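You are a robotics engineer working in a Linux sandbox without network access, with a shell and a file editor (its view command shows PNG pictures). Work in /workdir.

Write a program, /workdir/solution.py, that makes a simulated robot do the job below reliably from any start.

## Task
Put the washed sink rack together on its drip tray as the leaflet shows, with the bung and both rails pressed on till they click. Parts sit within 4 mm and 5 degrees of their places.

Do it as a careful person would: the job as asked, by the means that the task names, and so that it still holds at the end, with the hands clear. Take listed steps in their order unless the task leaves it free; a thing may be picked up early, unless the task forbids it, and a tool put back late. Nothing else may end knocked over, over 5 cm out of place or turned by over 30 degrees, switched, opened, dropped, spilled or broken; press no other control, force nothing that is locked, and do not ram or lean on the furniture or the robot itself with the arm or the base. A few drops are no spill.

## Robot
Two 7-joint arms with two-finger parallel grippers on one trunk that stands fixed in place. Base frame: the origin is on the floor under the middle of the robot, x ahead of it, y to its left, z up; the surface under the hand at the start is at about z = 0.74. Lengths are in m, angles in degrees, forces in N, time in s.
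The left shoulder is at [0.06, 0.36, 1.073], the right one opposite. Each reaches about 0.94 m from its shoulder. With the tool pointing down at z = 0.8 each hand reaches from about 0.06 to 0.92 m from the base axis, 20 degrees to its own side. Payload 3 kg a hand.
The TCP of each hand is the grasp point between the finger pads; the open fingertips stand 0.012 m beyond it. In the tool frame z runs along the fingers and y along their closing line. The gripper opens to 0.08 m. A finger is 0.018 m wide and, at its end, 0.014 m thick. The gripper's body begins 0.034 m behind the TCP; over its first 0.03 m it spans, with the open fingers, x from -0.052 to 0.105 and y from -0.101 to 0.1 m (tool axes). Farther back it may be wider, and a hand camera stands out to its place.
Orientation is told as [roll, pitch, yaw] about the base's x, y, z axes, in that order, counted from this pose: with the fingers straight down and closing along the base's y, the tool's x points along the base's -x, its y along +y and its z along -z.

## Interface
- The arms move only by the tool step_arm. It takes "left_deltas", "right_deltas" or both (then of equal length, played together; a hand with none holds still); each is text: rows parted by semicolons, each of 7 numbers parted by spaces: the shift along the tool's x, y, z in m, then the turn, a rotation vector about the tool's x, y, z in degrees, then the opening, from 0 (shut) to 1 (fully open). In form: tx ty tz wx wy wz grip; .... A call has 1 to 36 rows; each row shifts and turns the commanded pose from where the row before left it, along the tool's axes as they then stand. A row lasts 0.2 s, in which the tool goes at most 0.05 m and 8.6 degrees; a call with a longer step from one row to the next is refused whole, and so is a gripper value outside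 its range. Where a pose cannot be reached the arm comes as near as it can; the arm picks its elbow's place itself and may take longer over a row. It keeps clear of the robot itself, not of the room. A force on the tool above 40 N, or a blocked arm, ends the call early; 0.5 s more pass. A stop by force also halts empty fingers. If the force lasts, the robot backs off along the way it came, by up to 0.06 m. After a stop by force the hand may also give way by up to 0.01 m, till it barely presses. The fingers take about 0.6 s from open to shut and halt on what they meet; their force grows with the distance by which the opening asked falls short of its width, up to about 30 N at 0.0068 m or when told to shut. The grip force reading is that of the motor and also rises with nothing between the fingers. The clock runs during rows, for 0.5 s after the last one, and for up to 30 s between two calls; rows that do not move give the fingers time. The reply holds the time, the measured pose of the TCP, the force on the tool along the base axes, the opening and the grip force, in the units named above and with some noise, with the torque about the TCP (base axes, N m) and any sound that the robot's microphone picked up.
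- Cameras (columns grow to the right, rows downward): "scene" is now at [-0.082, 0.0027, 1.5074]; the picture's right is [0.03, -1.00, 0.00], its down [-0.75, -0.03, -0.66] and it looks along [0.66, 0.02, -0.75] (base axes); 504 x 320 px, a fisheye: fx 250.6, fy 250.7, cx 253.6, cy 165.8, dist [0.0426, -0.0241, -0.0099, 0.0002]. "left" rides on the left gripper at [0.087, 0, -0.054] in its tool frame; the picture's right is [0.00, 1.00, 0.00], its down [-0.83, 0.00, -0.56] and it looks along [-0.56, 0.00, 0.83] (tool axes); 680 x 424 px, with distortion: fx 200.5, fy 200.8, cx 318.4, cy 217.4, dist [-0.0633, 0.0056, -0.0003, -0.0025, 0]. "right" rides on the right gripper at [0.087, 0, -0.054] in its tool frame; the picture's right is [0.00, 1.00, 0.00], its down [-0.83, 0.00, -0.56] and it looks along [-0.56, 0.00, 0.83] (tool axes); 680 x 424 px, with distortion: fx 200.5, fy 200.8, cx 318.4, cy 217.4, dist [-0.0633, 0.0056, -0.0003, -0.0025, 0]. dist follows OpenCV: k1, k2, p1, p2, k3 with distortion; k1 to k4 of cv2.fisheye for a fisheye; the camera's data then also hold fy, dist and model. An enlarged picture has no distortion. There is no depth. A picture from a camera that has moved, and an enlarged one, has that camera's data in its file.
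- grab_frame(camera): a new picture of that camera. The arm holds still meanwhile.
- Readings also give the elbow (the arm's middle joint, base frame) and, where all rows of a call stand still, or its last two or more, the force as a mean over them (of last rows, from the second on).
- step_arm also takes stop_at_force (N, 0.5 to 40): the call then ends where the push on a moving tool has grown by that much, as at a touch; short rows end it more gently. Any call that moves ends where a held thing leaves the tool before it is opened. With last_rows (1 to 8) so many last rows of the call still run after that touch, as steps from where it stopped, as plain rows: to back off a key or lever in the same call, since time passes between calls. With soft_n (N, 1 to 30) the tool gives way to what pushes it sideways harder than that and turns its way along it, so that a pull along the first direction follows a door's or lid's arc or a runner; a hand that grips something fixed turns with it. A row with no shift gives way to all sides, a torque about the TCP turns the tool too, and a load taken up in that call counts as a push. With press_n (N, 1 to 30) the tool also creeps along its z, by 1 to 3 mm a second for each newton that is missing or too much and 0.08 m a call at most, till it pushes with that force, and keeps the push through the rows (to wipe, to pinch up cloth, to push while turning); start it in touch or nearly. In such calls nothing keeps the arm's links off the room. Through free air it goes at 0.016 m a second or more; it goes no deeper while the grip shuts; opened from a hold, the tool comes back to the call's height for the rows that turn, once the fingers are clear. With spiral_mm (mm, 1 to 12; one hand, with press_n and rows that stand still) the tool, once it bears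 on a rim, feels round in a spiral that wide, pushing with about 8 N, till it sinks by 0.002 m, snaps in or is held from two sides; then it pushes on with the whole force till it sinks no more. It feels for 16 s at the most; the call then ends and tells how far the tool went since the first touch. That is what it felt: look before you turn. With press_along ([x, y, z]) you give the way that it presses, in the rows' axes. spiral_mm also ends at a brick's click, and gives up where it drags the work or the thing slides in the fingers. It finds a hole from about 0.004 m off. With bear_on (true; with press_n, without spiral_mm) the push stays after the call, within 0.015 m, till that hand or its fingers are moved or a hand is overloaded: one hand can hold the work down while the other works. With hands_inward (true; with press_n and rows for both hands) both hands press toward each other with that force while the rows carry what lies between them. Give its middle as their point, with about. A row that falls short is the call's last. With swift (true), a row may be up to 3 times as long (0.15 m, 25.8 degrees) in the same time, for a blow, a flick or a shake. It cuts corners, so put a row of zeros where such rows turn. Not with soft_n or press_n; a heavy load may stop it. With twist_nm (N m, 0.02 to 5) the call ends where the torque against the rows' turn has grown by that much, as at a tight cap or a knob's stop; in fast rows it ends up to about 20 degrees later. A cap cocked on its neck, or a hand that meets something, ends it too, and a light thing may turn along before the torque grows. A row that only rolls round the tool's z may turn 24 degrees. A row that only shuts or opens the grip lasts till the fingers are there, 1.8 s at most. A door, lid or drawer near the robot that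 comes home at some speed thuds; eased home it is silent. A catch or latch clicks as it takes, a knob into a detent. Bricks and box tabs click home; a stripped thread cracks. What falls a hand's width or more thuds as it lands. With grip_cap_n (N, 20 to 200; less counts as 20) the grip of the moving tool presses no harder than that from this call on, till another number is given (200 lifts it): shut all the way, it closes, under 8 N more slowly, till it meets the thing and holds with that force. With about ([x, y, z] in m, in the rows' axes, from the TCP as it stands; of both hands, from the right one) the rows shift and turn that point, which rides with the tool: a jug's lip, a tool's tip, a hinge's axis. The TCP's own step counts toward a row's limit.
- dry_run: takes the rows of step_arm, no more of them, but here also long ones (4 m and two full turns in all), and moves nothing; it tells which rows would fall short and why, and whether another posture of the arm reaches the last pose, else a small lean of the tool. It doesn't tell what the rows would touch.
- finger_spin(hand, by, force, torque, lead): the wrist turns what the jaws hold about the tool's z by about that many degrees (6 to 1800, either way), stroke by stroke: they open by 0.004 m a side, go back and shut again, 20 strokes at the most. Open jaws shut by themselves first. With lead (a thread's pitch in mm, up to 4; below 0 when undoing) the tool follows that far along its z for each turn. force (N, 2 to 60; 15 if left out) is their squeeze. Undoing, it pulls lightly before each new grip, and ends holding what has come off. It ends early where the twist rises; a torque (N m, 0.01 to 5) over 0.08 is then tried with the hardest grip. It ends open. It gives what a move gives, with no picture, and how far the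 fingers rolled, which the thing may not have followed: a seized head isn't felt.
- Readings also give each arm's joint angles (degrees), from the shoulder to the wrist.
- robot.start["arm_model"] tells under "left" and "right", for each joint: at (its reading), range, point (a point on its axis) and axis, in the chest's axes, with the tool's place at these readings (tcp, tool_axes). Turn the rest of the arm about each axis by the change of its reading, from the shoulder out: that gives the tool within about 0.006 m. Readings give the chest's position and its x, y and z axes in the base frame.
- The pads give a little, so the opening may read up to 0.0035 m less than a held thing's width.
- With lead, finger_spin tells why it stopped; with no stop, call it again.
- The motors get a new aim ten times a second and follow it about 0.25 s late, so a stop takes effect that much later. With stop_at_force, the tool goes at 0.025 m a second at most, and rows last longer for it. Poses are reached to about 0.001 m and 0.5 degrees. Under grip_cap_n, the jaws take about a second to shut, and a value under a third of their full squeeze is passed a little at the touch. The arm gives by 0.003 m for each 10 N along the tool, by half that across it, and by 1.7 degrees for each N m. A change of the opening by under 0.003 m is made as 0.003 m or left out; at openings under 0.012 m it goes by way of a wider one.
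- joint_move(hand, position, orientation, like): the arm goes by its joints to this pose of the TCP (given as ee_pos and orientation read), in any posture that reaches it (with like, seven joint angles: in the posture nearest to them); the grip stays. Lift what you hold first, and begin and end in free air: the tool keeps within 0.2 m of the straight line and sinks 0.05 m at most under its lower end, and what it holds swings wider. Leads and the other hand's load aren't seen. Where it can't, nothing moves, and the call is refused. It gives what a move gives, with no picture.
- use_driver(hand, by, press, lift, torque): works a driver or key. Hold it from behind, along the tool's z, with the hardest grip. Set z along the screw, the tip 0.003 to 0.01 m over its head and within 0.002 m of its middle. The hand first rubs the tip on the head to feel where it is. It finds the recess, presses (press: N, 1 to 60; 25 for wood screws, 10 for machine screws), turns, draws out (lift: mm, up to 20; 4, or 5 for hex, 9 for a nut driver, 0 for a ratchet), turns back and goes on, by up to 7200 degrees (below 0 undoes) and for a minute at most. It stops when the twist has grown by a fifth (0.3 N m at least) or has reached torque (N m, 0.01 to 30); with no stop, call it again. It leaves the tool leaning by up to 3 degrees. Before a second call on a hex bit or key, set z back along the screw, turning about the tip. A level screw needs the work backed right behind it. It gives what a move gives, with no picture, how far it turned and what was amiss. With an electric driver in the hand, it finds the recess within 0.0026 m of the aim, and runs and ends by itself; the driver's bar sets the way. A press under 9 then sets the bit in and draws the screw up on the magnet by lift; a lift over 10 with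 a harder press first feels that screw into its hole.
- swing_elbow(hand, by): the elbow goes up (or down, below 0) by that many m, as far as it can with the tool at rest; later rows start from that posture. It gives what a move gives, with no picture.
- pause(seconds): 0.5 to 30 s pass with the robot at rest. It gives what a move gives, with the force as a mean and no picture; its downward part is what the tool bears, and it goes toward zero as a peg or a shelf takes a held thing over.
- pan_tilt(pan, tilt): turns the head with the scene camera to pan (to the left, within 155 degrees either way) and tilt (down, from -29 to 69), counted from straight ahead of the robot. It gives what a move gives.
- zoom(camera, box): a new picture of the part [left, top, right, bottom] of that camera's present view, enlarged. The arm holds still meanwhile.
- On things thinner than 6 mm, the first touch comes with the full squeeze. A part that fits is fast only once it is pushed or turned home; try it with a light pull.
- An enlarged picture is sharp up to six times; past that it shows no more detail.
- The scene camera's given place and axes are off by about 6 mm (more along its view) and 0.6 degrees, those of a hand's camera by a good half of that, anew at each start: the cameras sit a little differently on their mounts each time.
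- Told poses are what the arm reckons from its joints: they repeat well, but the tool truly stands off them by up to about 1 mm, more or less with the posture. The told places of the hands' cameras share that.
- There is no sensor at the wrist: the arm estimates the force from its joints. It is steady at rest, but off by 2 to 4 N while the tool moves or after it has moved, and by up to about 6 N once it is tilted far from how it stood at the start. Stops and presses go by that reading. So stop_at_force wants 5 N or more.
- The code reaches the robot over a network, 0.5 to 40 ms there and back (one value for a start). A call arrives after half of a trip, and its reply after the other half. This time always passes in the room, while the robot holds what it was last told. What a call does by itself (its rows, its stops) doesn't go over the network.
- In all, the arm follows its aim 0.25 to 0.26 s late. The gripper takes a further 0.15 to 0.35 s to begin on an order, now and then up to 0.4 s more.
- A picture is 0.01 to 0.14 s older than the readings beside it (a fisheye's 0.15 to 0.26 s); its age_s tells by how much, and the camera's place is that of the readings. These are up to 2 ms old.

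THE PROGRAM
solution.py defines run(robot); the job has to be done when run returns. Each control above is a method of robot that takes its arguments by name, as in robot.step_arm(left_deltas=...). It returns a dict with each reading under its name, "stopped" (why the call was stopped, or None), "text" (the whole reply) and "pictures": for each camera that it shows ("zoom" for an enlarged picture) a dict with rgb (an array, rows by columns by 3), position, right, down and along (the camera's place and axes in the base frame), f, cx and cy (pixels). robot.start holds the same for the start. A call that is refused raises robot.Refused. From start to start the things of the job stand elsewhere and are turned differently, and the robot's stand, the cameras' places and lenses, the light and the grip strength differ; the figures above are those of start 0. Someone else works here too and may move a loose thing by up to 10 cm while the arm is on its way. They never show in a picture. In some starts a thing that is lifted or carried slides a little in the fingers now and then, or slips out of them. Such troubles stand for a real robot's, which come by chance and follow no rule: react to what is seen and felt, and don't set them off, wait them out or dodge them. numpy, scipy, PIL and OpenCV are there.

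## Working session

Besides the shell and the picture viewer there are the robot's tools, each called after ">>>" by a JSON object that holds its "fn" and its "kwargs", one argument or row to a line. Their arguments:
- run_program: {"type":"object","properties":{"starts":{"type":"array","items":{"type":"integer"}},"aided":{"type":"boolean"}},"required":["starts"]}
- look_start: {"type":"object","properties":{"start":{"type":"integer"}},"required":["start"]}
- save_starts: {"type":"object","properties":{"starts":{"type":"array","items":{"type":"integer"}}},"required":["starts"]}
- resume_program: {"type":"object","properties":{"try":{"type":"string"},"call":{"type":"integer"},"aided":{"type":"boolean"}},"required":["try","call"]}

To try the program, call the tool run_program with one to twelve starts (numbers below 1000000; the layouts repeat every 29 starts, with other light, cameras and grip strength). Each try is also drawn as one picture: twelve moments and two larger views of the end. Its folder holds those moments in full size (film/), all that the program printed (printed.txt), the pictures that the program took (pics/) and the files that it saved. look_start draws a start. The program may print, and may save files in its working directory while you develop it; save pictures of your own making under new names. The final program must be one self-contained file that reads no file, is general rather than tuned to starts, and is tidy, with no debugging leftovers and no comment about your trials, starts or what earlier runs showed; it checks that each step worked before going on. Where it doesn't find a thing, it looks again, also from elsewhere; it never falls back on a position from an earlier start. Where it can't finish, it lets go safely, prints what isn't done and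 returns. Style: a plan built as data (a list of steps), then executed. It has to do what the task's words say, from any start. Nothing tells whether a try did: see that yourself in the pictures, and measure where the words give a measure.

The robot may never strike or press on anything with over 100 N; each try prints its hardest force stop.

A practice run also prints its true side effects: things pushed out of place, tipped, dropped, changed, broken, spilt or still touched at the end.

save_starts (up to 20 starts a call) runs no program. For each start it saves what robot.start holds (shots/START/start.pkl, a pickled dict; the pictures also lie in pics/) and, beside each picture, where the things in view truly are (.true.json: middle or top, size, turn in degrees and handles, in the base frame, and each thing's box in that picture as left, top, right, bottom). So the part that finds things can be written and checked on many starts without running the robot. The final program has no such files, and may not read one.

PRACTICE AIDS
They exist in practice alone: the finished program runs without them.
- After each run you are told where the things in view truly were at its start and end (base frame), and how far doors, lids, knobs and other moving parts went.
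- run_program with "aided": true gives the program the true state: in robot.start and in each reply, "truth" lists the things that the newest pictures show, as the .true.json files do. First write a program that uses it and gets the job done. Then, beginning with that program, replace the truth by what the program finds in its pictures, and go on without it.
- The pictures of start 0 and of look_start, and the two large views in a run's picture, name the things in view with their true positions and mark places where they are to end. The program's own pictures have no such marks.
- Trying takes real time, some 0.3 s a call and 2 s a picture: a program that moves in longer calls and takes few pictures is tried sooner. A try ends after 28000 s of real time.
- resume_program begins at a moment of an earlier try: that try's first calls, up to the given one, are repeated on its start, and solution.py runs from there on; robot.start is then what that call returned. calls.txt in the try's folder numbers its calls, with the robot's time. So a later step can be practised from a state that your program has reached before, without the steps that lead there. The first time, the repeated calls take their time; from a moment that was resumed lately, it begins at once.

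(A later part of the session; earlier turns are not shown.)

>>> {"fn": "run_program", "kwargs": {
  "starts": [7025,7026,7027,7028,7029,7030]
}}

```text
start 7025: the program ran to its end; ended at 875 s after 435 calls; force stops 0; side effects: none; picture: runs/083_start7025/film.png
truly, at the start (base frame, m): rack end middle [0.751, -0.121, 0.77], turned -95.0 degrees; rack end middle [0.793, -0.185, 0.77], turned 96.0 degrees; rack rod middle [0.693, 0.48, 0.759], turned 179.0 degrees; rack rod middle [0.725, 0.48, 0.759], turned 179.0 degrees; rack rod middle [0.757, 0.479, 0.759], turned 179.0 degrees; rack rod middle [0.789, 0.478, 0.759], turned 179.0 degrees; rack rod middle [0.821, 0.478, 0.759], turned 179.0 degrees; rack rod middle [0.853, 0.477, 0.759], turned 179.0 degrees; rack rod middle [0.885, 0.476, 0.759], turned 179.0 degrees; plate hoop middle [0.86, -0.297, 0.778], turned -103.0 degrees; plate hoop middle [0.851, -0.336, 0.778], turned -103.0 degrees; chopstick holder middle [0.729, -0.258, 0.785], turned -87.0 degrees; cross divider middle [0.608, -0.303, 0.792], turned -108.0 degrees; drain bung middle [0.647, -0.228, 0.752], turned -69.0 degrees; clamp rail middle [0.587, 0.231, 0.747], turned 16.0 degrees; clamp rail middle [0.581, -0.019, 0.747], turned -15.0 degrees
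truly, at the end (base frame, m): rack end middle [0.777, 0.019, 0.774], turned -90.0 degrees; rack end middle [0.779, 0.25, 0.774], turned 90.0 degrees; rack rod middle [0.856, 0.133, 0.788], turned 0.0 degrees; rack rod middle [0.831, 0.134, 0.788], turned 0.0 degrees; rack rod middle [0.805, 0.134, 0.788], turned 0.0 degrees; rack rod middle [0.778, 0.135, 0.788], turned 0.0 degrees; rack rod middle [0.752, 0.134, 0.788], turned 0.0 degrees; rack rod middle [0.726, 0.134, 0.788], turned 0.0 degrees; rack rod middle [0.7, 0.135, 0.788], turned 0.0 degrees; plate hoop middle [0.777, 0.019, 0.828], turned -90.0 degrees; plate hoop middle [0.779, 0.25, 0.828], turned 90.0 degrees; chopstick holder middle [0.822, -0.037, 0.789], turned -90.0 degrees; cross divider middle [0.822, -0.036, 0.8], turned 90.0 degrees; drain bung middle [0.716, -0.037, 0.76], turned -100.0 degrees; clamp rail middle [0.777, 0.019, 0.801], turned 90.0 degrees; clamp rail middle [0.779, 0.25, 0.801], turned 90.0 degrees
The rack is together.

start 7026: the program ran to its end; ended at 964 s after 489 calls; force stops 0; side effects: none; picture: runs/083_start7026/film.png
truly, at the start (base frame, m): rack end middle [0.796, -0.134, 0.77], turned -92.0 degrees; rack end middle [0.793, -0.198, 0.77], turned 90.0 degrees; rack rod middle [0.734, 0.446, 0.759], turned -178.0 degrees; rack rod middle [0.766, 0.447, 0.759], turned -178.0 degrees; rack rod middle [0.798, 0.448, 0.759], turned -178.0 degrees; rack rod middle [0.83, 0.449, 0.759], turned -178.0 degrees; rack rod middle [0.862, 0.45, 0.759], turned -178.0 degrees; rack rod middle [0.894, 0.451, 0.759], turned -178.0 degrees; rack rod middle [0.926, 0.452, 0.759], turned -178.0 degrees; plate hoop middle [0.833, -0.271,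 0.778], turned -112.0 degrees; plate hoop middle [0.818, -0.308, 0.778], turned -112.0 degrees; chopstick holder middle [0.608, -0.246, 0.785], turned -106.0 degrees; cross divider middle [0.61, -0.331, 0.792], turned -74.0 degrees; drain bung middle [0.696, -0.243, 0.752], turned -102.0 degrees; clamp rail middle [0.592, 0.201, 0.747], turned 1.0 degrees; clamp rail middle [0.606, -0.041, 0.747], turned -6.0 degrees
truly, at the end (base frame, m): rack end middle [0.777, 0.019, 0.774], turned -90.0 degrees; rack end middle [0.776, 0.249, 0.774], turned 90.0 degrees; rack rod middle [0.854, 0.134, 0.788], turned 0.0 degrees; rack rod middle [0.829, 0.134, 0.788], turned 0.0 degrees; rack rod middle [0.803, 0.134, 0.788], turned 0.0 degrees; rack rod middle [0.777, 0.133, 0.788], turned 0.0 degrees; rack rod middle [0.75, 0.133, 0.788], turned 0.0 degrees; rack rod middle [0.725, 0.134, 0.788], turned -180.0 degrees; rack rod middle [0.698, 0.134, 0.788], turned 0.0 degrees; plate hoop middle [0.777, 0.018, 0.828], turned -90.0 degrees; plate hoop middle [0.775, 0.249, 0.828], turned -90.0 degrees; chopstick holder middle [0.821, -0.038, 0.789], turned -90.0 degrees; cross divider middle [0.822, -0.038, 0.8], turned 89.0 degrees; drain bung middle [0.717, -0.038, 0.76], turned -122.0 degrees; clamp rail middle [0.777, 0.019, 0.801], turned -90.0 degrees; clamp rail middle [0.776, 0.249, 0.801], turned 90.0 degrees
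divider: the right arm was stopped: stopped in row 7 (right hand): the held thing left the tool; the commanded pose is now the measured one
The rack is together.

start 7027: the program ran to its end; ended at 806 s after 410 calls; force stops 0; side effects: none; picture: runs/083_start7027/film.png
truly, at the start (base frame, m): rack end middle [0.81, -0.119, 0.77], turned -90.0 degrees; rack end middle [0.801, -0.182, 0.77], turned 83.0 degrees; rack rod middle [0.691, 0.468, 0.759], turned 178.0 degrees; rack rod middle [0.723, 0.467, 0.759], turned 178.0 degrees; rack rod middle [0.755, 0.466, 0.759], turned 178.0 degrees; rack rod middle [0.787, 0.465, 0.759], turned 178.0 degrees; rack rod middle [0.819, 0.464, 0.759], turned 178.0 degrees; rack rod middle [0.851, 0.463, 0.759], turned 178.0 degrees; rack rod middle [0.883, 0.462, 0.759], turned 178.0 degrees; plate hoop middle [0.839, -0.283, 0.778], turned -58.0 degrees; plate hoop middle [0.86, -0.317, 0.778], turned -58.0 degrees; chopstick holder middle [0.709, -0.258, 0.785], turned -102.0 degrees; cross divider middle [0.595, -0.246, 0.792], turned -119.0 degrees; drain bung middle [0.666, -0.133, 0.752], turned -52.0 degrees; clamp rail middle [0.604, 0.27, 0.747], turned 15.0 degrees; clamp rail middle [0.599, -0.018, 0.747], turned 9.0 degrees
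truly, at the end (base frame, m): rack end middle [0.775, 0.018, 0.774], turned -90.0 degrees; rack end middle [0.775, 0.248, 0.774], turned 90.0 degrees; rack rod middle [0.853, 0.133, 0.788], turned 0.0 degrees; rack rod middle [0.828, 0.133, 0.788], turned 0.0 degrees; rack rod middle [0.802, 0.133, 0.788], turned 0.0 degrees; rack rod middle [0.775, 0.133, 0.788], turned 0.0 degrees; rack rod middle [0.749, 0.133, 0.788], turned 0.0 degrees; rack rod middle [0.723, 0.133, 0.788], turned 0.0 degrees; rack rod middle [0.697, 0.133, 0.788], turned 0.0 degrees; plate hoop middle [0.775, 0.249, 0.828], turned -90.0 degrees; plate hoop middle [0.776, 0.019, 0.828], turned -90.0 degrees; chopstick holder middle [0.821, -0.039, 0.789], turned -90.0 degrees; cross divider middle [0.822, -0.039, 0.8], turned 90.0 degrees; drain bung middle [0.716, -0.038, 0.76], turned -112.0 degrees; clamp rail middle [0.775, 0.248, 0.801], turned 90.0 degrees; clamp rail middle [0.775, 0.018, 0.801], turned -90.0 degrees
The rack is together.

start 7028: the program ran to its end; ended at 789 s after 413 calls; force stops 0; side effects: none; picture: runs/083_start7028/film.png
truly, at the start (base frame, m): rack end middle [0.823, -0.115, 0.77], turned -83.0 degrees; rack end middle [0.796, -0.186, 0.77], turned 96.0 degrees; rack rod middle [0.646, 0.486, 0.759], turned 162.0 degrees; rack rod middle [0.677, 0.476, 0.759], turned 162.0 degrees; rack rod middle [0.707, 0.467, 0.759], turned 162.0 degrees; rack rod middle [0.738, 0.457, 0.759], turned 162.0 degrees; rack rod middle [0.768, 0.447, 0.759], turned 162.0 degrees; rack rod middle [0.799, 0.438, 0.759], turned 162.0 degrees; rack rod middle [0.829, 0.428, 0.759], turned 162.0 degrees; plate hoop middle [0.919, -0.274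, 0.778], turned -80.0 degrees; plate hoop middle [0.926, -0.313, 0.778], turned -80.0 degrees; chopstick holder middle [0.622, -0.24, 0.785], turned -73.0 degrees; cross divider middle [0.731, -0.345, 0.792], turned -111.0 degrees; drain bung middle [0.603, -0.152, 0.752], turned -111.0 degrees; clamp rail middle [0.563, 0.145, 0.747], turned -2.0 degrees; clamp rail middle [0.615, -0.016, 0.747], turned 5.0 degrees
truly, at the end (base frame, m): rack end middle [0.776, 0.019, 0.774], turned -90.0 degrees; rack end middle [0.775, 0.25, 0.774], turned 90.0 degrees; rack rod middle [0.853, 0.134, 0.788], turned 0.0 degrees; rack rod middle [0.828, 0.134, 0.788], turned 0.0 degrees; rack rod middle [0.802, 0.134, 0.788], turned 0.0 degrees; rack rod middle [0.776, 0.134, 0.788], turned 0.0 degrees; rack rod middle [0.75, 0.134, 0.788], turned 0.0 degrees; rack rod middle [0.724, 0.134, 0.788], turned 0.0 degrees; rack rod middle [0.698, 0.134, 0.788], turned 0.0 degrees; plate hoop middle [0.776, 0.25, 0.828], turned -90.0 degrees; plate hoop middle [0.776, 0.02, 0.828], turned -90.0 degrees; chopstick holder middle [0.822, -0.037, 0.789], turned -90.0 degrees; cross divider middle [0.822, -0.037, 0.8], turned -90.0 degrees; drain bung middle [0.716, -0.037, 0.76], turned -131.0 degrees; clamp rail middle [0.775, 0.25, 0.801], turned 90.0 degrees; clamp rail middle [0.776, 0.019, 0.801], turned -90.0 degrees
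The rack is together.

start 7029: the program ran to its end; ended at 823 s after 421 calls; force stops 0; side effects: none; picture: runs/083_start7029/film.png
truly, at the start (base frame, m): rack end middle [0.844, -0.145, 0.77], turned -90.0 degrees; rack end middle [0.758, -0.198, 0.77], turned 93.0 degrees; rack rod middle [0.688, 0.475, 0.759], turned 177.0 degrees; rack rod middle [0.72, 0.473, 0.759], turned 177.0 degrees; rack rod middle [0.752, 0.471, 0.759], turned 177.0 degrees; rack rod middle [0.784, 0.469, 0.759], turned 177.0 degrees; rack rod middle [0.816, 0.467, 0.759], turned 177.0 degrees; rack rod middle [0.848, 0.466, 0.759], turned 177.0 degrees; rack rod middle [0.88, 0.464, 0.759], turned 177.0 degrees; plate hoop middle [0.839, -0.293, 0.778], turned -81.0 degrees; plate hoop middle [0.845, -0.333, 0.778], turned -81.0 degrees; chopstick holder middle [0.668, -0.262, 0.785], turned -87.0 degrees; cross divider middle [0.71, -0.333, 0.792], turned -86.0 degrees; drain bung middle [0.55, -0.147, 0.752], turned -97.0 degrees; clamp rail middle [0.582, 0.253, 0.747], turned -16.0 degrees; clamp rail middle [0.595, -0.005, 0.747], turned -5.0 degrees
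truly, at the end (base frame, m): rack end middle [0.776, 0.248, 0.774], turned 90.0 degrees; rack end middle [0.776, 0.018, 0.774], turned -90.0 degrees; rack rod middle [0.854, 0.133, 0.788], turned 0.0 degrees; rack rod middle [0.828, 0.133, 0.788], turned 0.0 degrees; rack rod middle [0.802, 0.132, 0.788], turned 0.0 degrees; rack rod middle [0.776, 0.133, 0.788], turned 0.0 degrees; rack rod middle [0.75, 0.133, 0.788], turned 0.0 degrees; rack rod middle [0.724, 0.132, 0.788], turned 0.0 degrees; rack rod middle [0.698, 0.133, 0.788], turned 0.0 degrees; plate hoop middle [0.776, 0.248, 0.828], turned -90.0 degrees; plate hoop middle [0.776, 0.017, 0.828], turned -90.0 degrees; chopstick holder middle [0.822, -0.039, 0.789], turned -90.0 degrees; cross divider middle [0.822, -0.038, 0.8], turned -90.0 degrees; drain bung middle [0.716, -0.039, 0.76], turned -78.0 degrees; clamp rail middle [0.776, 0.018, 0.801], turned -90.0 degrees; clamp rail middle [0.776, 0.248, 0.801], turned 90.0 degrees
The rack is together.

start 7030: the program ran to its end; ended at 868 s after 423 calls; force stops 0; side effects: none; picture: runs/083_start7030/film.png
truly, at the start (base frame, m): rack end middle [0.776, -0.137, 0.77], turned -92.0 degrees; rack end middle [0.778, -0.183, 0.77], turned 89.0 degrees; rack rod middle [0.567, 0.453, 0.759], turned -177.0 degrees; rack rod middle [0.599, 0.455, 0.759], turned -177.0 degrees; rack rod middle [0.631, 0.456, 0.759], turned -177.0 degrees; rack rod middle [0.663, 0.458, 0.759], turned -177.0 degrees; rack rod middle [0.695, 0.459, 0.759], turned -177.0 degrees; rack rod middle [0.727, 0.461, 0.759], turned -177.0 degrees; rack rod middle [0.759, 0.462, 0.759], turned -177.0 degrees; plate hoop middle [0.917,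 -0.266, 0.778], turned -104.0 degrees; plate hoop middle [0.907, -0.305, 0.778], turned -104.0 degrees; chopstick holder middle [0.756, -0.247, 0.785], turned -83.0 degrees; cross divider middle [0.605, -0.291, 0.792], turned -49.0 degrees; drain bung middle [0.633, -0.159, 0.752], turned -64.0 degrees; clamp rail middle [0.549, 0.179, 0.747], turned 1.0 degrees; clamp rail middle [0.633, 0.097, 0.747], turned 0.0 degrees
truly, at the end (base frame, m): rack end middle [0.777, 0.251, 0.774], turned 90.0 degrees; rack end middle [0.777, 0.02, 0.774], turned -90.0 degrees; rack rod middle [0.855, 0.135, 0.788], turned 0.0 degrees; rack rod middle [0.829, 0.135, 0.788], turned 0.0 degrees; rack rod middle [0.803, 0.135, 0.788], turned 0.0 degrees; rack rod middle [0.778, 0.135, 0.788], turned 0.0 degrees; rack rod middle [0.752, 0.134, 0.788], turned 0.0 degrees; rack rod middle [0.726, 0.134, 0.788], turned 0.0 degrees; rack rod middle [0.7, 0.135, 0.788], turned 0.0 degrees; plate hoop middle [0.777, 0.021, 0.828], turned -90.0 degrees; plate hoop middle [0.778, 0.251, 0.828], turned 91.0 degrees; chopstick holder middle [0.823, -0.036, 0.789], turned 90.0 degrees; cross divider middle [0.823, -0.035, 0.8], turned 91.0 degrees; drain bung middle [0.718, -0.037, 0.76], turned 6.0 degrees; clamp rail middle [0.777, 0.251, 0.801], turned 90.0 degrees; clamp rail middle [0.777, 0.02, 0.801], turned -90.0 degrees
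The rack is together.
```

>>> {"fn": "run_program", "kwargs": {
  "starts": [7031,7032,7033,7034,7035,7036]
}}

```text
start 7031: the program ran to its end; ended at 771 s after 392 calls; force stops 0; side effects: none; picture: runs/084_start7031/film.png
truly, at the start (base frame, m): rack end middle [0.741, -0.122, 0.77], turned -87.0 degrees; rack end middle [0.787, -0.18, 0.77], turned 97.0 degrees; rack rod middle [0.716, 0.456, 0.759], turned 172.0 degrees; rack rod middle [0.748, 0.452, 0.759], turned 172.0 degrees; rack rod middle [0.779, 0.447, 0.759], turned 172.0 degrees; rack rod middle [0.811, 0.443, 0.759], turned 172.0 degrees; rack rod middle [0.843, 0.439, 0.759], turned 172.0 degrees; rack rod middle [0.875, 0.435, 0.759], turned 172.0 degrees; rack rod middle [0.906, 0.431, 0.759], turned 172.0 degrees; plate hoop middle [0.83, -0.282, 0.778], turned -70.0 degrees; plate hoop middle [0.844, -0.319, 0.778], turned -70.0 degrees; chopstick holder middle [0.718, -0.252, 0.785], turned -98.0 degrees; cross divider middle [0.597, -0.261, 0.792], turned -78.0 degrees; drain bung middle [0.585, -0.152, 0.752], turned -71.0 degrees; clamp rail middle [0.568, 0.225, 0.747], turned -10.0 degrees; clamp rail middle [0.569, 0.003, 0.747], turned 10.0 degrees
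truly, at the end (base frame, m): rack end middle [0.776, 0.249, 0.774], turned 90.0 degrees; rack end middle [0.775, 0.018, 0.774], turned -90.0 degrees; rack rod middle [0.853, 0.133, 0.788], turned 0.0 degrees; rack rod middle [0.828, 0.133, 0.788], turned 0.0 degrees; rack rod middle [0.802, 0.133, 0.788], turned 0.0 degrees; rack rod middle [0.776, 0.133, 0.788], turned 0.0 degrees; rack rod middle [0.749, 0.133, 0.788], turned 0.0 degrees; rack rod middle [0.723, 0.133, 0.788], turned 0.0 degrees; rack rod middle [0.698, 0.133, 0.788], turned 0.0 degrees; plate hoop middle [0.776, 0.248, 0.828], turned -90.0 degrees; plate hoop middle [0.776, 0.018, 0.828], turned -90.0 degrees; chopstick holder middle [0.821, -0.039, 0.789], turned -90.0 degrees; cross divider middle [0.822, -0.04, 0.8], turned -90.0 degrees; drain bung middle [0.715, -0.038, 0.759], turned -31.0 degrees; clamp rail middle [0.776, 0.249, 0.801], turned 90.0 degrees; clamp rail middle [0.775, 0.018, 0.801], turned 90.0 degrees
The rack is together.

start 7032: the program ran to its end; ended at 843 s after 432 calls; force stops 0; side effects: none; picture: runs/084_start7032/film.png
truly, at the start (base frame, m): rack end middle [0.796, -0.123, 0.77], turned -91.0 degrees; rack end middle [0.802, -0.198, 0.77], turned 92.0 degrees; rack rod middle [0.683, 0.431, 0.759], turned 180.0 degrees; rack rod middle [0.715, 0.431, 0.759], turned 180.0 degrees; rack rod middle [0.747, 0.43, 0.759], turned 180.0 degrees; rack rod middle [0.779, 0.43, 0.759], turned 180.0 degrees; rack rod middle [0.811, 0.43, 0.759], turned 180.0 degrees; rack rod middle [0.843, 0.43, 0.759], turned 180.0 degrees; rack rod middle [0.875, 0.43, 0.759], turned 180.0 degrees; plate hoop middle [0.93, -0.283, 0.778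], turned -118.0 degrees; plate hoop middle [0.911, -0.318, 0.778], turned -118.0 degrees; chopstick holder middle [0.79, -0.302, 0.785], turned -114.0 degrees; cross divider middle [0.653, -0.316, 0.792], turned -77.0 degrees; drain bung middle [0.604, -0.116, 0.752], turned -88.0 degrees; clamp rail middle [0.58, 0.257, 0.747], turned 7.0 degrees; clamp rail middle [0.588, 0.015, 0.747], turned -8.0 degrees
truly, at the end (base frame, m): rack end middle [0.775, 0.02, 0.774], turned -90.0 degrees; rack end middle [0.775, 0.249, 0.774], turned 90.0 degrees; rack rod middle [0.852, 0.135, 0.788], turned 0.0 degrees; rack rod middle [0.827, 0.134, 0.788], turned 0.0 degrees; rack rod middle [0.801, 0.134, 0.788], turned 0.0 degrees; rack rod middle [0.775, 0.134, 0.788], turned 0.0 degrees; rack rod middle [0.749, 0.134, 0.788], turned 0.0 degrees; rack rod middle [0.723, 0.134, 0.788], turned 0.0 degrees; rack rod middle [0.696, 0.134, 0.788], turned 0.0 degrees; plate hoop middle [0.775, 0.02, 0.828], turned -90.0 degrees; plate hoop middle [0.775, 0.249, 0.828], turned 90.0 degrees; chopstick holder middle [0.82, -0.037, 0.789], turned -90.0 degrees; cross divider middle [0.82, -0.037, 0.8], turned -90.0 degrees; drain bung middle [0.715, -0.038, 0.76], turned -118.0 degrees; clamp rail middle [0.775, 0.02, 0.801], turned 90.0 degrees; clamp rail middle [0.775, 0.249, 0.801], turned 90.0 degrees
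The rack is together.

start 7033: the program ran to its end; ended at 944 s after 470 calls; force stops 1, the hardest at 40 N; side effects: none; picture: runs/084_start7033/film.png
truly, at the start (base frame, m): rack end middle [0.78, -0.136, 0.77], turned -89.0 degrees; rack end middle [0.827, -0.183, 0.77], turned 90.0 degrees; rack rod middle [0.702, 0.488, 0.759], turned 160.0 degrees; rack rod middle [0.732, 0.477, 0.759], turned 160.0 degrees; rack rod middle [0.762, 0.466, 0.759], turned 160.0 degrees; rack rod middle [0.792, 0.456, 0.759], turned 160.0 degrees; rack rod middle [0.822, 0.445, 0.759], turned 160.0 degrees; rack rod middle [0.853, 0.434, 0.759], turned 160.0 degrees; rack rod middle [0.883, 0.423, 0.759], turned 160.0 degrees; plate hoop middle [0.881, -0.295, 0.778], turned -83.0 degrees; plate hoop middle [0.886, -0.335, 0.778], turned -83.0 degrees; chopstick holder middle [0.661, -0.238, 0.785], turned -82.0 degrees; cross divider middle [0.705, -0.323, 0.792], turned -93.0 degrees; drain bung middle [0.569, -0.186, 0.752], turned -83.0 degrees; clamp rail middle [0.571, 0.222, 0.747], turned 10.0 degrees; clamp rail middle [0.597, -0.018, 0.747], turned 22.0 degrees
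truly, at the end (base frame, m): rack end middle [0.775, 0.019, 0.774], turned -90.0 degrees; rack end middle [0.775, 0.249, 0.774], turned 90.0 degrees; rack rod middle [0.853, 0.134, 0.788], turned -180.0 degrees; rack rod middle [0.828, 0.134, 0.788], turned 0.0 degrees; rack rod middle [0.802, 0.134, 0.788], turned 0.0 degrees; rack rod middle [0.775, 0.134, 0.788], turned 0.0 degrees; rack rod middle [0.749, 0.134, 0.788], turned 0.0 degrees; rack rod middle [0.723, 0.134, 0.788], turned 0.0 degrees; rack rod middle [0.697, 0.134, 0.788], turned 0.0 degrees; plate hoop middle [0.775, 0.249, 0.828], turned -90.0 degrees; plate hoop middle [0.775, 0.019, 0.828], turned -90.0 degrees; chopstick holder middle [0.821, -0.038, 0.789], turned -90.0 degrees; cross divider middle [0.821, -0.037, 0.8], turned 90.0 degrees; drain bung middle [0.716, -0.038, 0.76], turned -101.0 degrees; clamp rail middle [0.775, 0.249, 0.801], turned 90.0 degrees; clamp rail middle [0.775, 0.019, 0.801], turned -90.0 degrees
rod 1: the left arm was stopped: stopped in row 7 (left hand): the held thing left the tool; the commanded pose is now the measured one
rod 1: the left arm was stopped: stopped in row 15 (left hand): the held thing left the tool; the commanded pose is now the measured one
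The rack is together.

start 7034: the program ran to its end; ended at 803 s after 411 calls; force stops 0; side effects: none; picture: runs/084_start7034/film.png
truly, at the start (base frame, m): rack end middle [0.769, -0.109, 0.77], turned -88.0 degrees; rack end middle [0.859, -0.193, 0.77], turned 89.0 degrees; rack rod middle [0.672, 0.427, 0.759], turned 178.0 degrees; rack rod middle [0.704, 0.426, 0.759], turned 178.0 degrees; rack rod middle [0.736, 0.425, 0.759], turned 178.0 degrees; rack rod middle [0.768, 0.424, 0.759], turned 178.0 degrees; rack rod middle [0.8, 0.423, 0.759], turned 178.0 degrees; rack rod middle [0.832, 0.422, 0.759], turned 178.0 degrees; rack rod middle [0.864, 0.42, 0.759], turned 178.0 degrees; plate hoop middle [0.873, -0.285, 0.778], turned -89.0 degrees; plate hoop middle [0.873, -0.325, 0.778], turned -89.0 degrees; chopstick holder middle [0.608, -0.248, 0.785], turned -70.0 degrees; cross divider middle [0.708, -0.355, 0.792], turned -110.0 degrees; drain bung middle [0.701, -0.19, 0.752], turned -88.0 degrees; clamp rail middle [0.571, 0.218, 0.747], turned -12.0 degrees; clamp rail middle [0.583, -0.033, 0.747], turned 14.0 degrees
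truly, at the end (base frame, m): rack end middle [0.777, 0.018, 0.774], turned -90.0 degrees; rack end middle [0.776, 0.248, 0.774], turned 90.0 degrees; rack rod middle [0.854, 0.133, 0.788], turned 0.0 degrees; rack rod middle [0.829, 0.132, 0.788], turned 0.0 degrees; rack rod middle [0.803, 0.132, 0.788], turned 0.0 degrees; rack rod middle [0.777, 0.134, 0.788], turned 0.0 degrees; rack rod middle [0.751, 0.133, 0.788], turned 0.0 degrees; rack rod middle [0.725, 0.132, 0.788], turned 0.0 degrees; rack rod middle [0.698, 0.132, 0.788], turned 0.0 degrees; plate hoop middle [0.777, 0.017, 0.828], turned -90.0 degrees; plate hoop middle [0.777, 0.249, 0.828], turned -90.0 degrees; chopstick holder middle [0.822, -0.039, 0.789], turned -90.0 degrees; cross divider middle [0.821, -0.038, 0.8], turned -89.0 degrees; drain bung middle [0.717, -0.039, 0.759], turned 12.0 degrees; clamp rail middle [0.776, 0.248, 0.801], turned 90.0 degrees; clamp rail middle [0.777, 0.018, 0.801], turned -90.0 degrees
The rack is together.

start 7035: the program ran to its end; ended at 901 s after 440 calls; force stops 0; side effects: none; picture: runs/084_start7035/film.png
truly, at the start (base frame, m): rack end middle [0.781, -0.128, 0.77], turned -88.0 degrees; rack end middle [0.764, -0.178, 0.77], turned 94.0 degrees; rack rod middle [0.619, 0.476, 0.759], turned 180.0 degrees; rack rod middle [0.651, 0.476, 0.759], turned 180.0 degrees; rack rod middle [0.683, 0.475, 0.759], turned 180.0 degrees; rack rod middle [0.715, 0.475, 0.759], turned 180.0 degrees; rack rod middle [0.747, 0.475, 0.759], turned 180.0 degrees; rack rod middle [0.779, 0.475, 0.759], turned 180.0 degrees; rack rod middle [0.811, 0.474, 0.759], turned 180.0 degrees; plate hoop middle [0.891, -0.284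, 0.778], turned -73.0 degrees; plate hoop middle [0.902, -0.323, 0.778], turned -73.0 degrees; chopstick holder middle [0.643, -0.259, 0.785], turned -106.0 degrees; cross divider middle [0.734, -0.286, 0.792], turned -82.0 degrees; drain bung middle [0.604, -0.15, 0.752], turned -98.0 degrees; clamp rail middle [0.613, 0.227, 0.747], turned 9.0 degrees; clamp rail middle [0.606, -0.006, 0.747], turned -15.0 degrees
truly, at the end (base frame, m): rack end middle [0.776, 0.014, 0.774], turned -89.0 degrees; rack end middle [0.773, 0.243, 0.774], turned 91.0 degrees; rack rod middle [0.852, 0.129, 0.788], turned 1.0 degrees; rack rod middle [0.827, 0.129, 0.788], turned 1.0 degrees; rack rod middle [0.801, 0.128, 0.788], turned 1.0 degrees; rack rod middle [0.775, 0.128, 0.788], turned 1.0 degrees; rack rod middle [0.749, 0.128, 0.788], turned 1.0 degrees; rack rod middle [0.723, 0.128, 0.788], turned 1.0 degrees; rack rod middle [0.697, 0.127, 0.788], turned 1.0 degrees; plate hoop middle [0.774, 0.243, 0.828], turned -89.0 degrees; plate hoop middle [0.776, 0.013, 0.828], turned -89.0 degrees; chopstick holder middle [0.822, -0.043, 0.789], turned -89.0 degrees; cross divider middle [0.822, -0.044, 0.8], turned -89.0 degrees; drain bung middle [0.717, -0.044, 0.759], turned 23.0 degrees; clamp rail middle [0.776, 0.014, 0.801], turned -89.0 degrees; clamp rail middle [0.773, 0.243, 0.801], turned 91.0 degrees
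The rack is together.

start 7036: the program ran to its end; ended at 933 s after 461 calls; force stops 0; side effects: none; picture: runs/084_start7036/film.png
truly, at the start (base frame, m): rack end middle [0.747, -0.12, 0.77], turned -84.0 degrees; rack end middle [0.757, -0.191, 0.77], turned 93.0 degrees; rack rod middle [0.641, 0.493, 0.759], turned 162.0 degrees; rack rod middle [0.671, 0.483, 0.759], turned 162.0 degrees; rack rod middle [0.701, 0.473, 0.759], turned 162.0 degrees; rack rod middle [0.732, 0.463, 0.759], turned 162.0 degrees; rack rod middle [0.762, 0.453, 0.759], turned 162.0 degrees; rack rod middle [0.792, 0.443, 0.759], turned 162.0 degrees; rack rod middle [0.823, 0.433, 0.759], turned 162.0 degrees; plate hoop middle [0.895, -0.269, 0.778], turned -84.0 degrees; plate hoop middle [0.9, -0.309, 0.778], turned -84.0 degrees; chopstick holder middle [0.771, -0.258, 0.785], turned -77.0 degrees; cross divider middle [0.638, -0.323, 0.792], turned -86.0 degrees; drain bung middle [0.574, -0.184, 0.752], turned -85.0 degrees; clamp rail middle [0.567, 0.219, 0.747], turned -9.0 degrees; clamp rail middle [0.587, -0.045, 0.747], turned -14.0 degrees
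truly, at the end (base frame, m): rack end middle [0.775, 0.019, 0.774], turned -90.0 degrees; rack end middle [0.775, 0.249, 0.774], turned 90.0 degrees; rack rod middle [0.853, 0.133, 0.788], turned 0.0 degrees; rack rod middle [0.828, 0.134, 0.788], turned 0.0 degrees; rack rod middle [0.802, 0.133, 0.788], turned 0.0 degrees; rack rod middle [0.776, 0.133, 0.788], turned 0.0 degrees; rack rod middle [0.75, 0.133, 0.788], turned 0.0 degrees; rack rod middle [0.724, 0.134, 0.788], turned 0.0 degrees; rack rod middle [0.697, 0.133, 0.788], turned 0.0 degrees; plate hoop middle [0.776, 0.249, 0.828], turned -90.0 degrees; plate hoop middle [0.775, 0.018, 0.828], turned -90.0 degrees; chopstick holder middle [0.82, -0.038, 0.789], turned -90.0 degrees; cross divider middle [0.82, -0.037, 0.8], turned 90.0 degrees; drain bung middle [0.716, -0.038, 0.76], turned -45.0 degrees; clamp rail middle [0.775, 0.019, 0.801], turned -90.0 degrees; clamp rail middle [0.775, 0.249, 0.801], turned 90.0 degrees
rod 5: the left arm was stopped: stopped in row 12 (left hand): the held thing left the tool; the commanded pose is now the measured one
rod 7: the left arm was stopped: stopped in row 10 (left hand): the held thing left the tool; the commanded pose is now the measured one
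The rack is together.
```

View /workdir/runs/084_start7035/film.png

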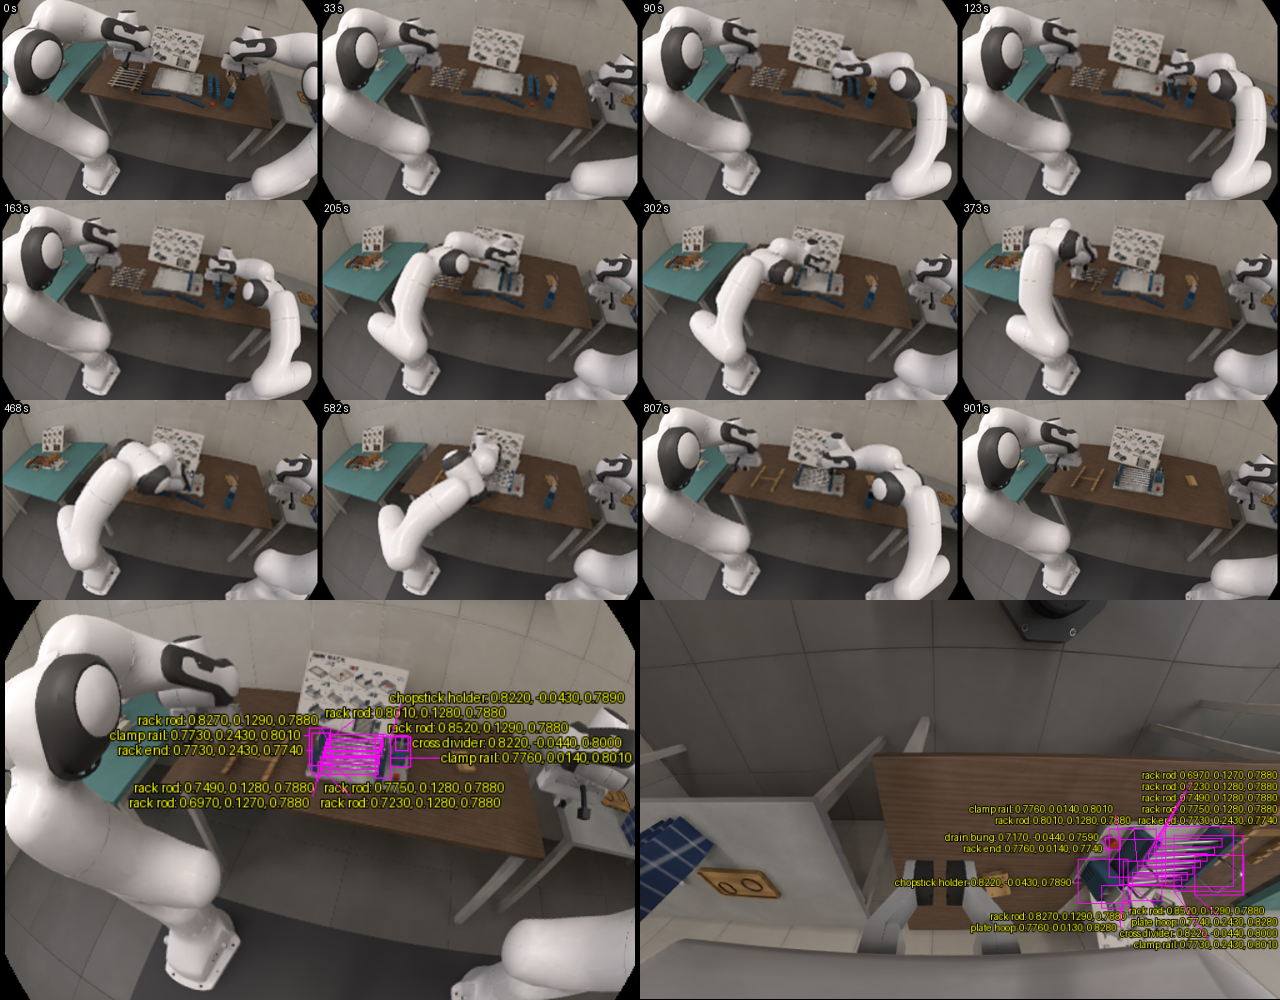

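>>> {"fn": "run_program", "kwargs": {
  "starts": [7022]
}}

```text
start 7022: the program ran to its end; ended at 799 s after 410 calls; force stops 0; side effects: none; picture: runs/085_start7022/film.png
truly, at the start (base frame, m): rack end middle [0.841, -0.12, 0.77], turned -97.0 degrees; rack end middle [0.796, -0.179, 0.77], turned 90.0 degrees; rack rod middle [0.705, 0.442, 0.759], turned -170.0 degrees; rack rod middle [0.737, 0.447, 0.759], turned -170.0 degrees; rack rod middle [0.769, 0.452, 0.759], turned -170.0 degrees; rack rod middle [0.8, 0.458, 0.759], turned -170.0 degrees; rack rod middle [0.832, 0.463, 0.759], turned -170.0 degrees; rack rod middle [0.863, 0.469, 0.759], turned -170.0 degrees; rack rod middle [0.895, 0.474, 0.759], turned -170.0 degrees; plate hoop middle [0.834, -0.296, 0.778], turned -92.0 degrees; plate hoop middle [0.833, -0.336, 0.778], turned -92.0 degrees; chopstick holder middle [0.594, -0.269, 0.785], turned -116.0 degrees; cross divider middle [0.652, -0.363, 0.792], turned -83.0 degrees; drain bung middle [0.755, -0.232, 0.752], turned -56.0 degrees; clamp rail middle [0.561, 0.219, 0.747], turned 3.0 degrees; clamp rail middle [0.575, -0.015, 0.747], turned 12.0 degrees
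truly, at the end (base frame, m): rack end middle [0.774, 0.018, 0.774], turned -90.0 degrees; rack end middle [0.774, 0.248, 0.774], turned 90.0 degrees; rack rod middle [0.852, 0.133, 0.788], turned 0.0 degrees; rack rod middle [0.826, 0.134, 0.788], turned 0.0 degrees; rack rod middle [0.8, 0.133, 0.788], turned 0.0 degrees; rack rod middle [0.774, 0.134, 0.788], turned 0.0 degrees; rack rod middle [0.748, 0.133, 0.788], turned 0.0 degrees; rack rod middle [0.722, 0.133, 0.788], turned 0.0 degrees; rack rod middle [0.696, 0.133, 0.788], turned 0.0 degrees; plate hoop middle [0.774, 0.018, 0.828], turned -90.0 degrees; plate hoop middle [0.774, 0.249, 0.828], turned -90.0 degrees; chopstick holder middle [0.82, -0.039, 0.789], turned -90.0 degrees; cross divider middle [0.819, -0.038, 0.8], turned -90.0 degrees; drain bung middle [0.715, -0.038, 0.759], turned -46.0 degrees; clamp rail middle [0.774, 0.248, 0.801], turned 90.0 degrees; clamp rail middle [0.774, 0.018, 0.801], turned -90.0 degrees
The rack is together.
```

```bash
cd /workdir && cmp solution.py runs/084_start7036/solution.py && cmp solution.py runs/085_start7022/solution.py && echo same; grep -n "#dev\|print(\|open(\|pickle\|truth" solution.py; wc -l solution.py
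```

```text
same
2167:                print(f"{step.name}: {trouble}")
2185:        print(f"Stopping: {trouble}")
2189:        print(f"The hands are not clear: {trouble}")
2191:    print("Not done: " + ", ".join(undone) if undone else "The rack is together.")
2191 solution.py
```

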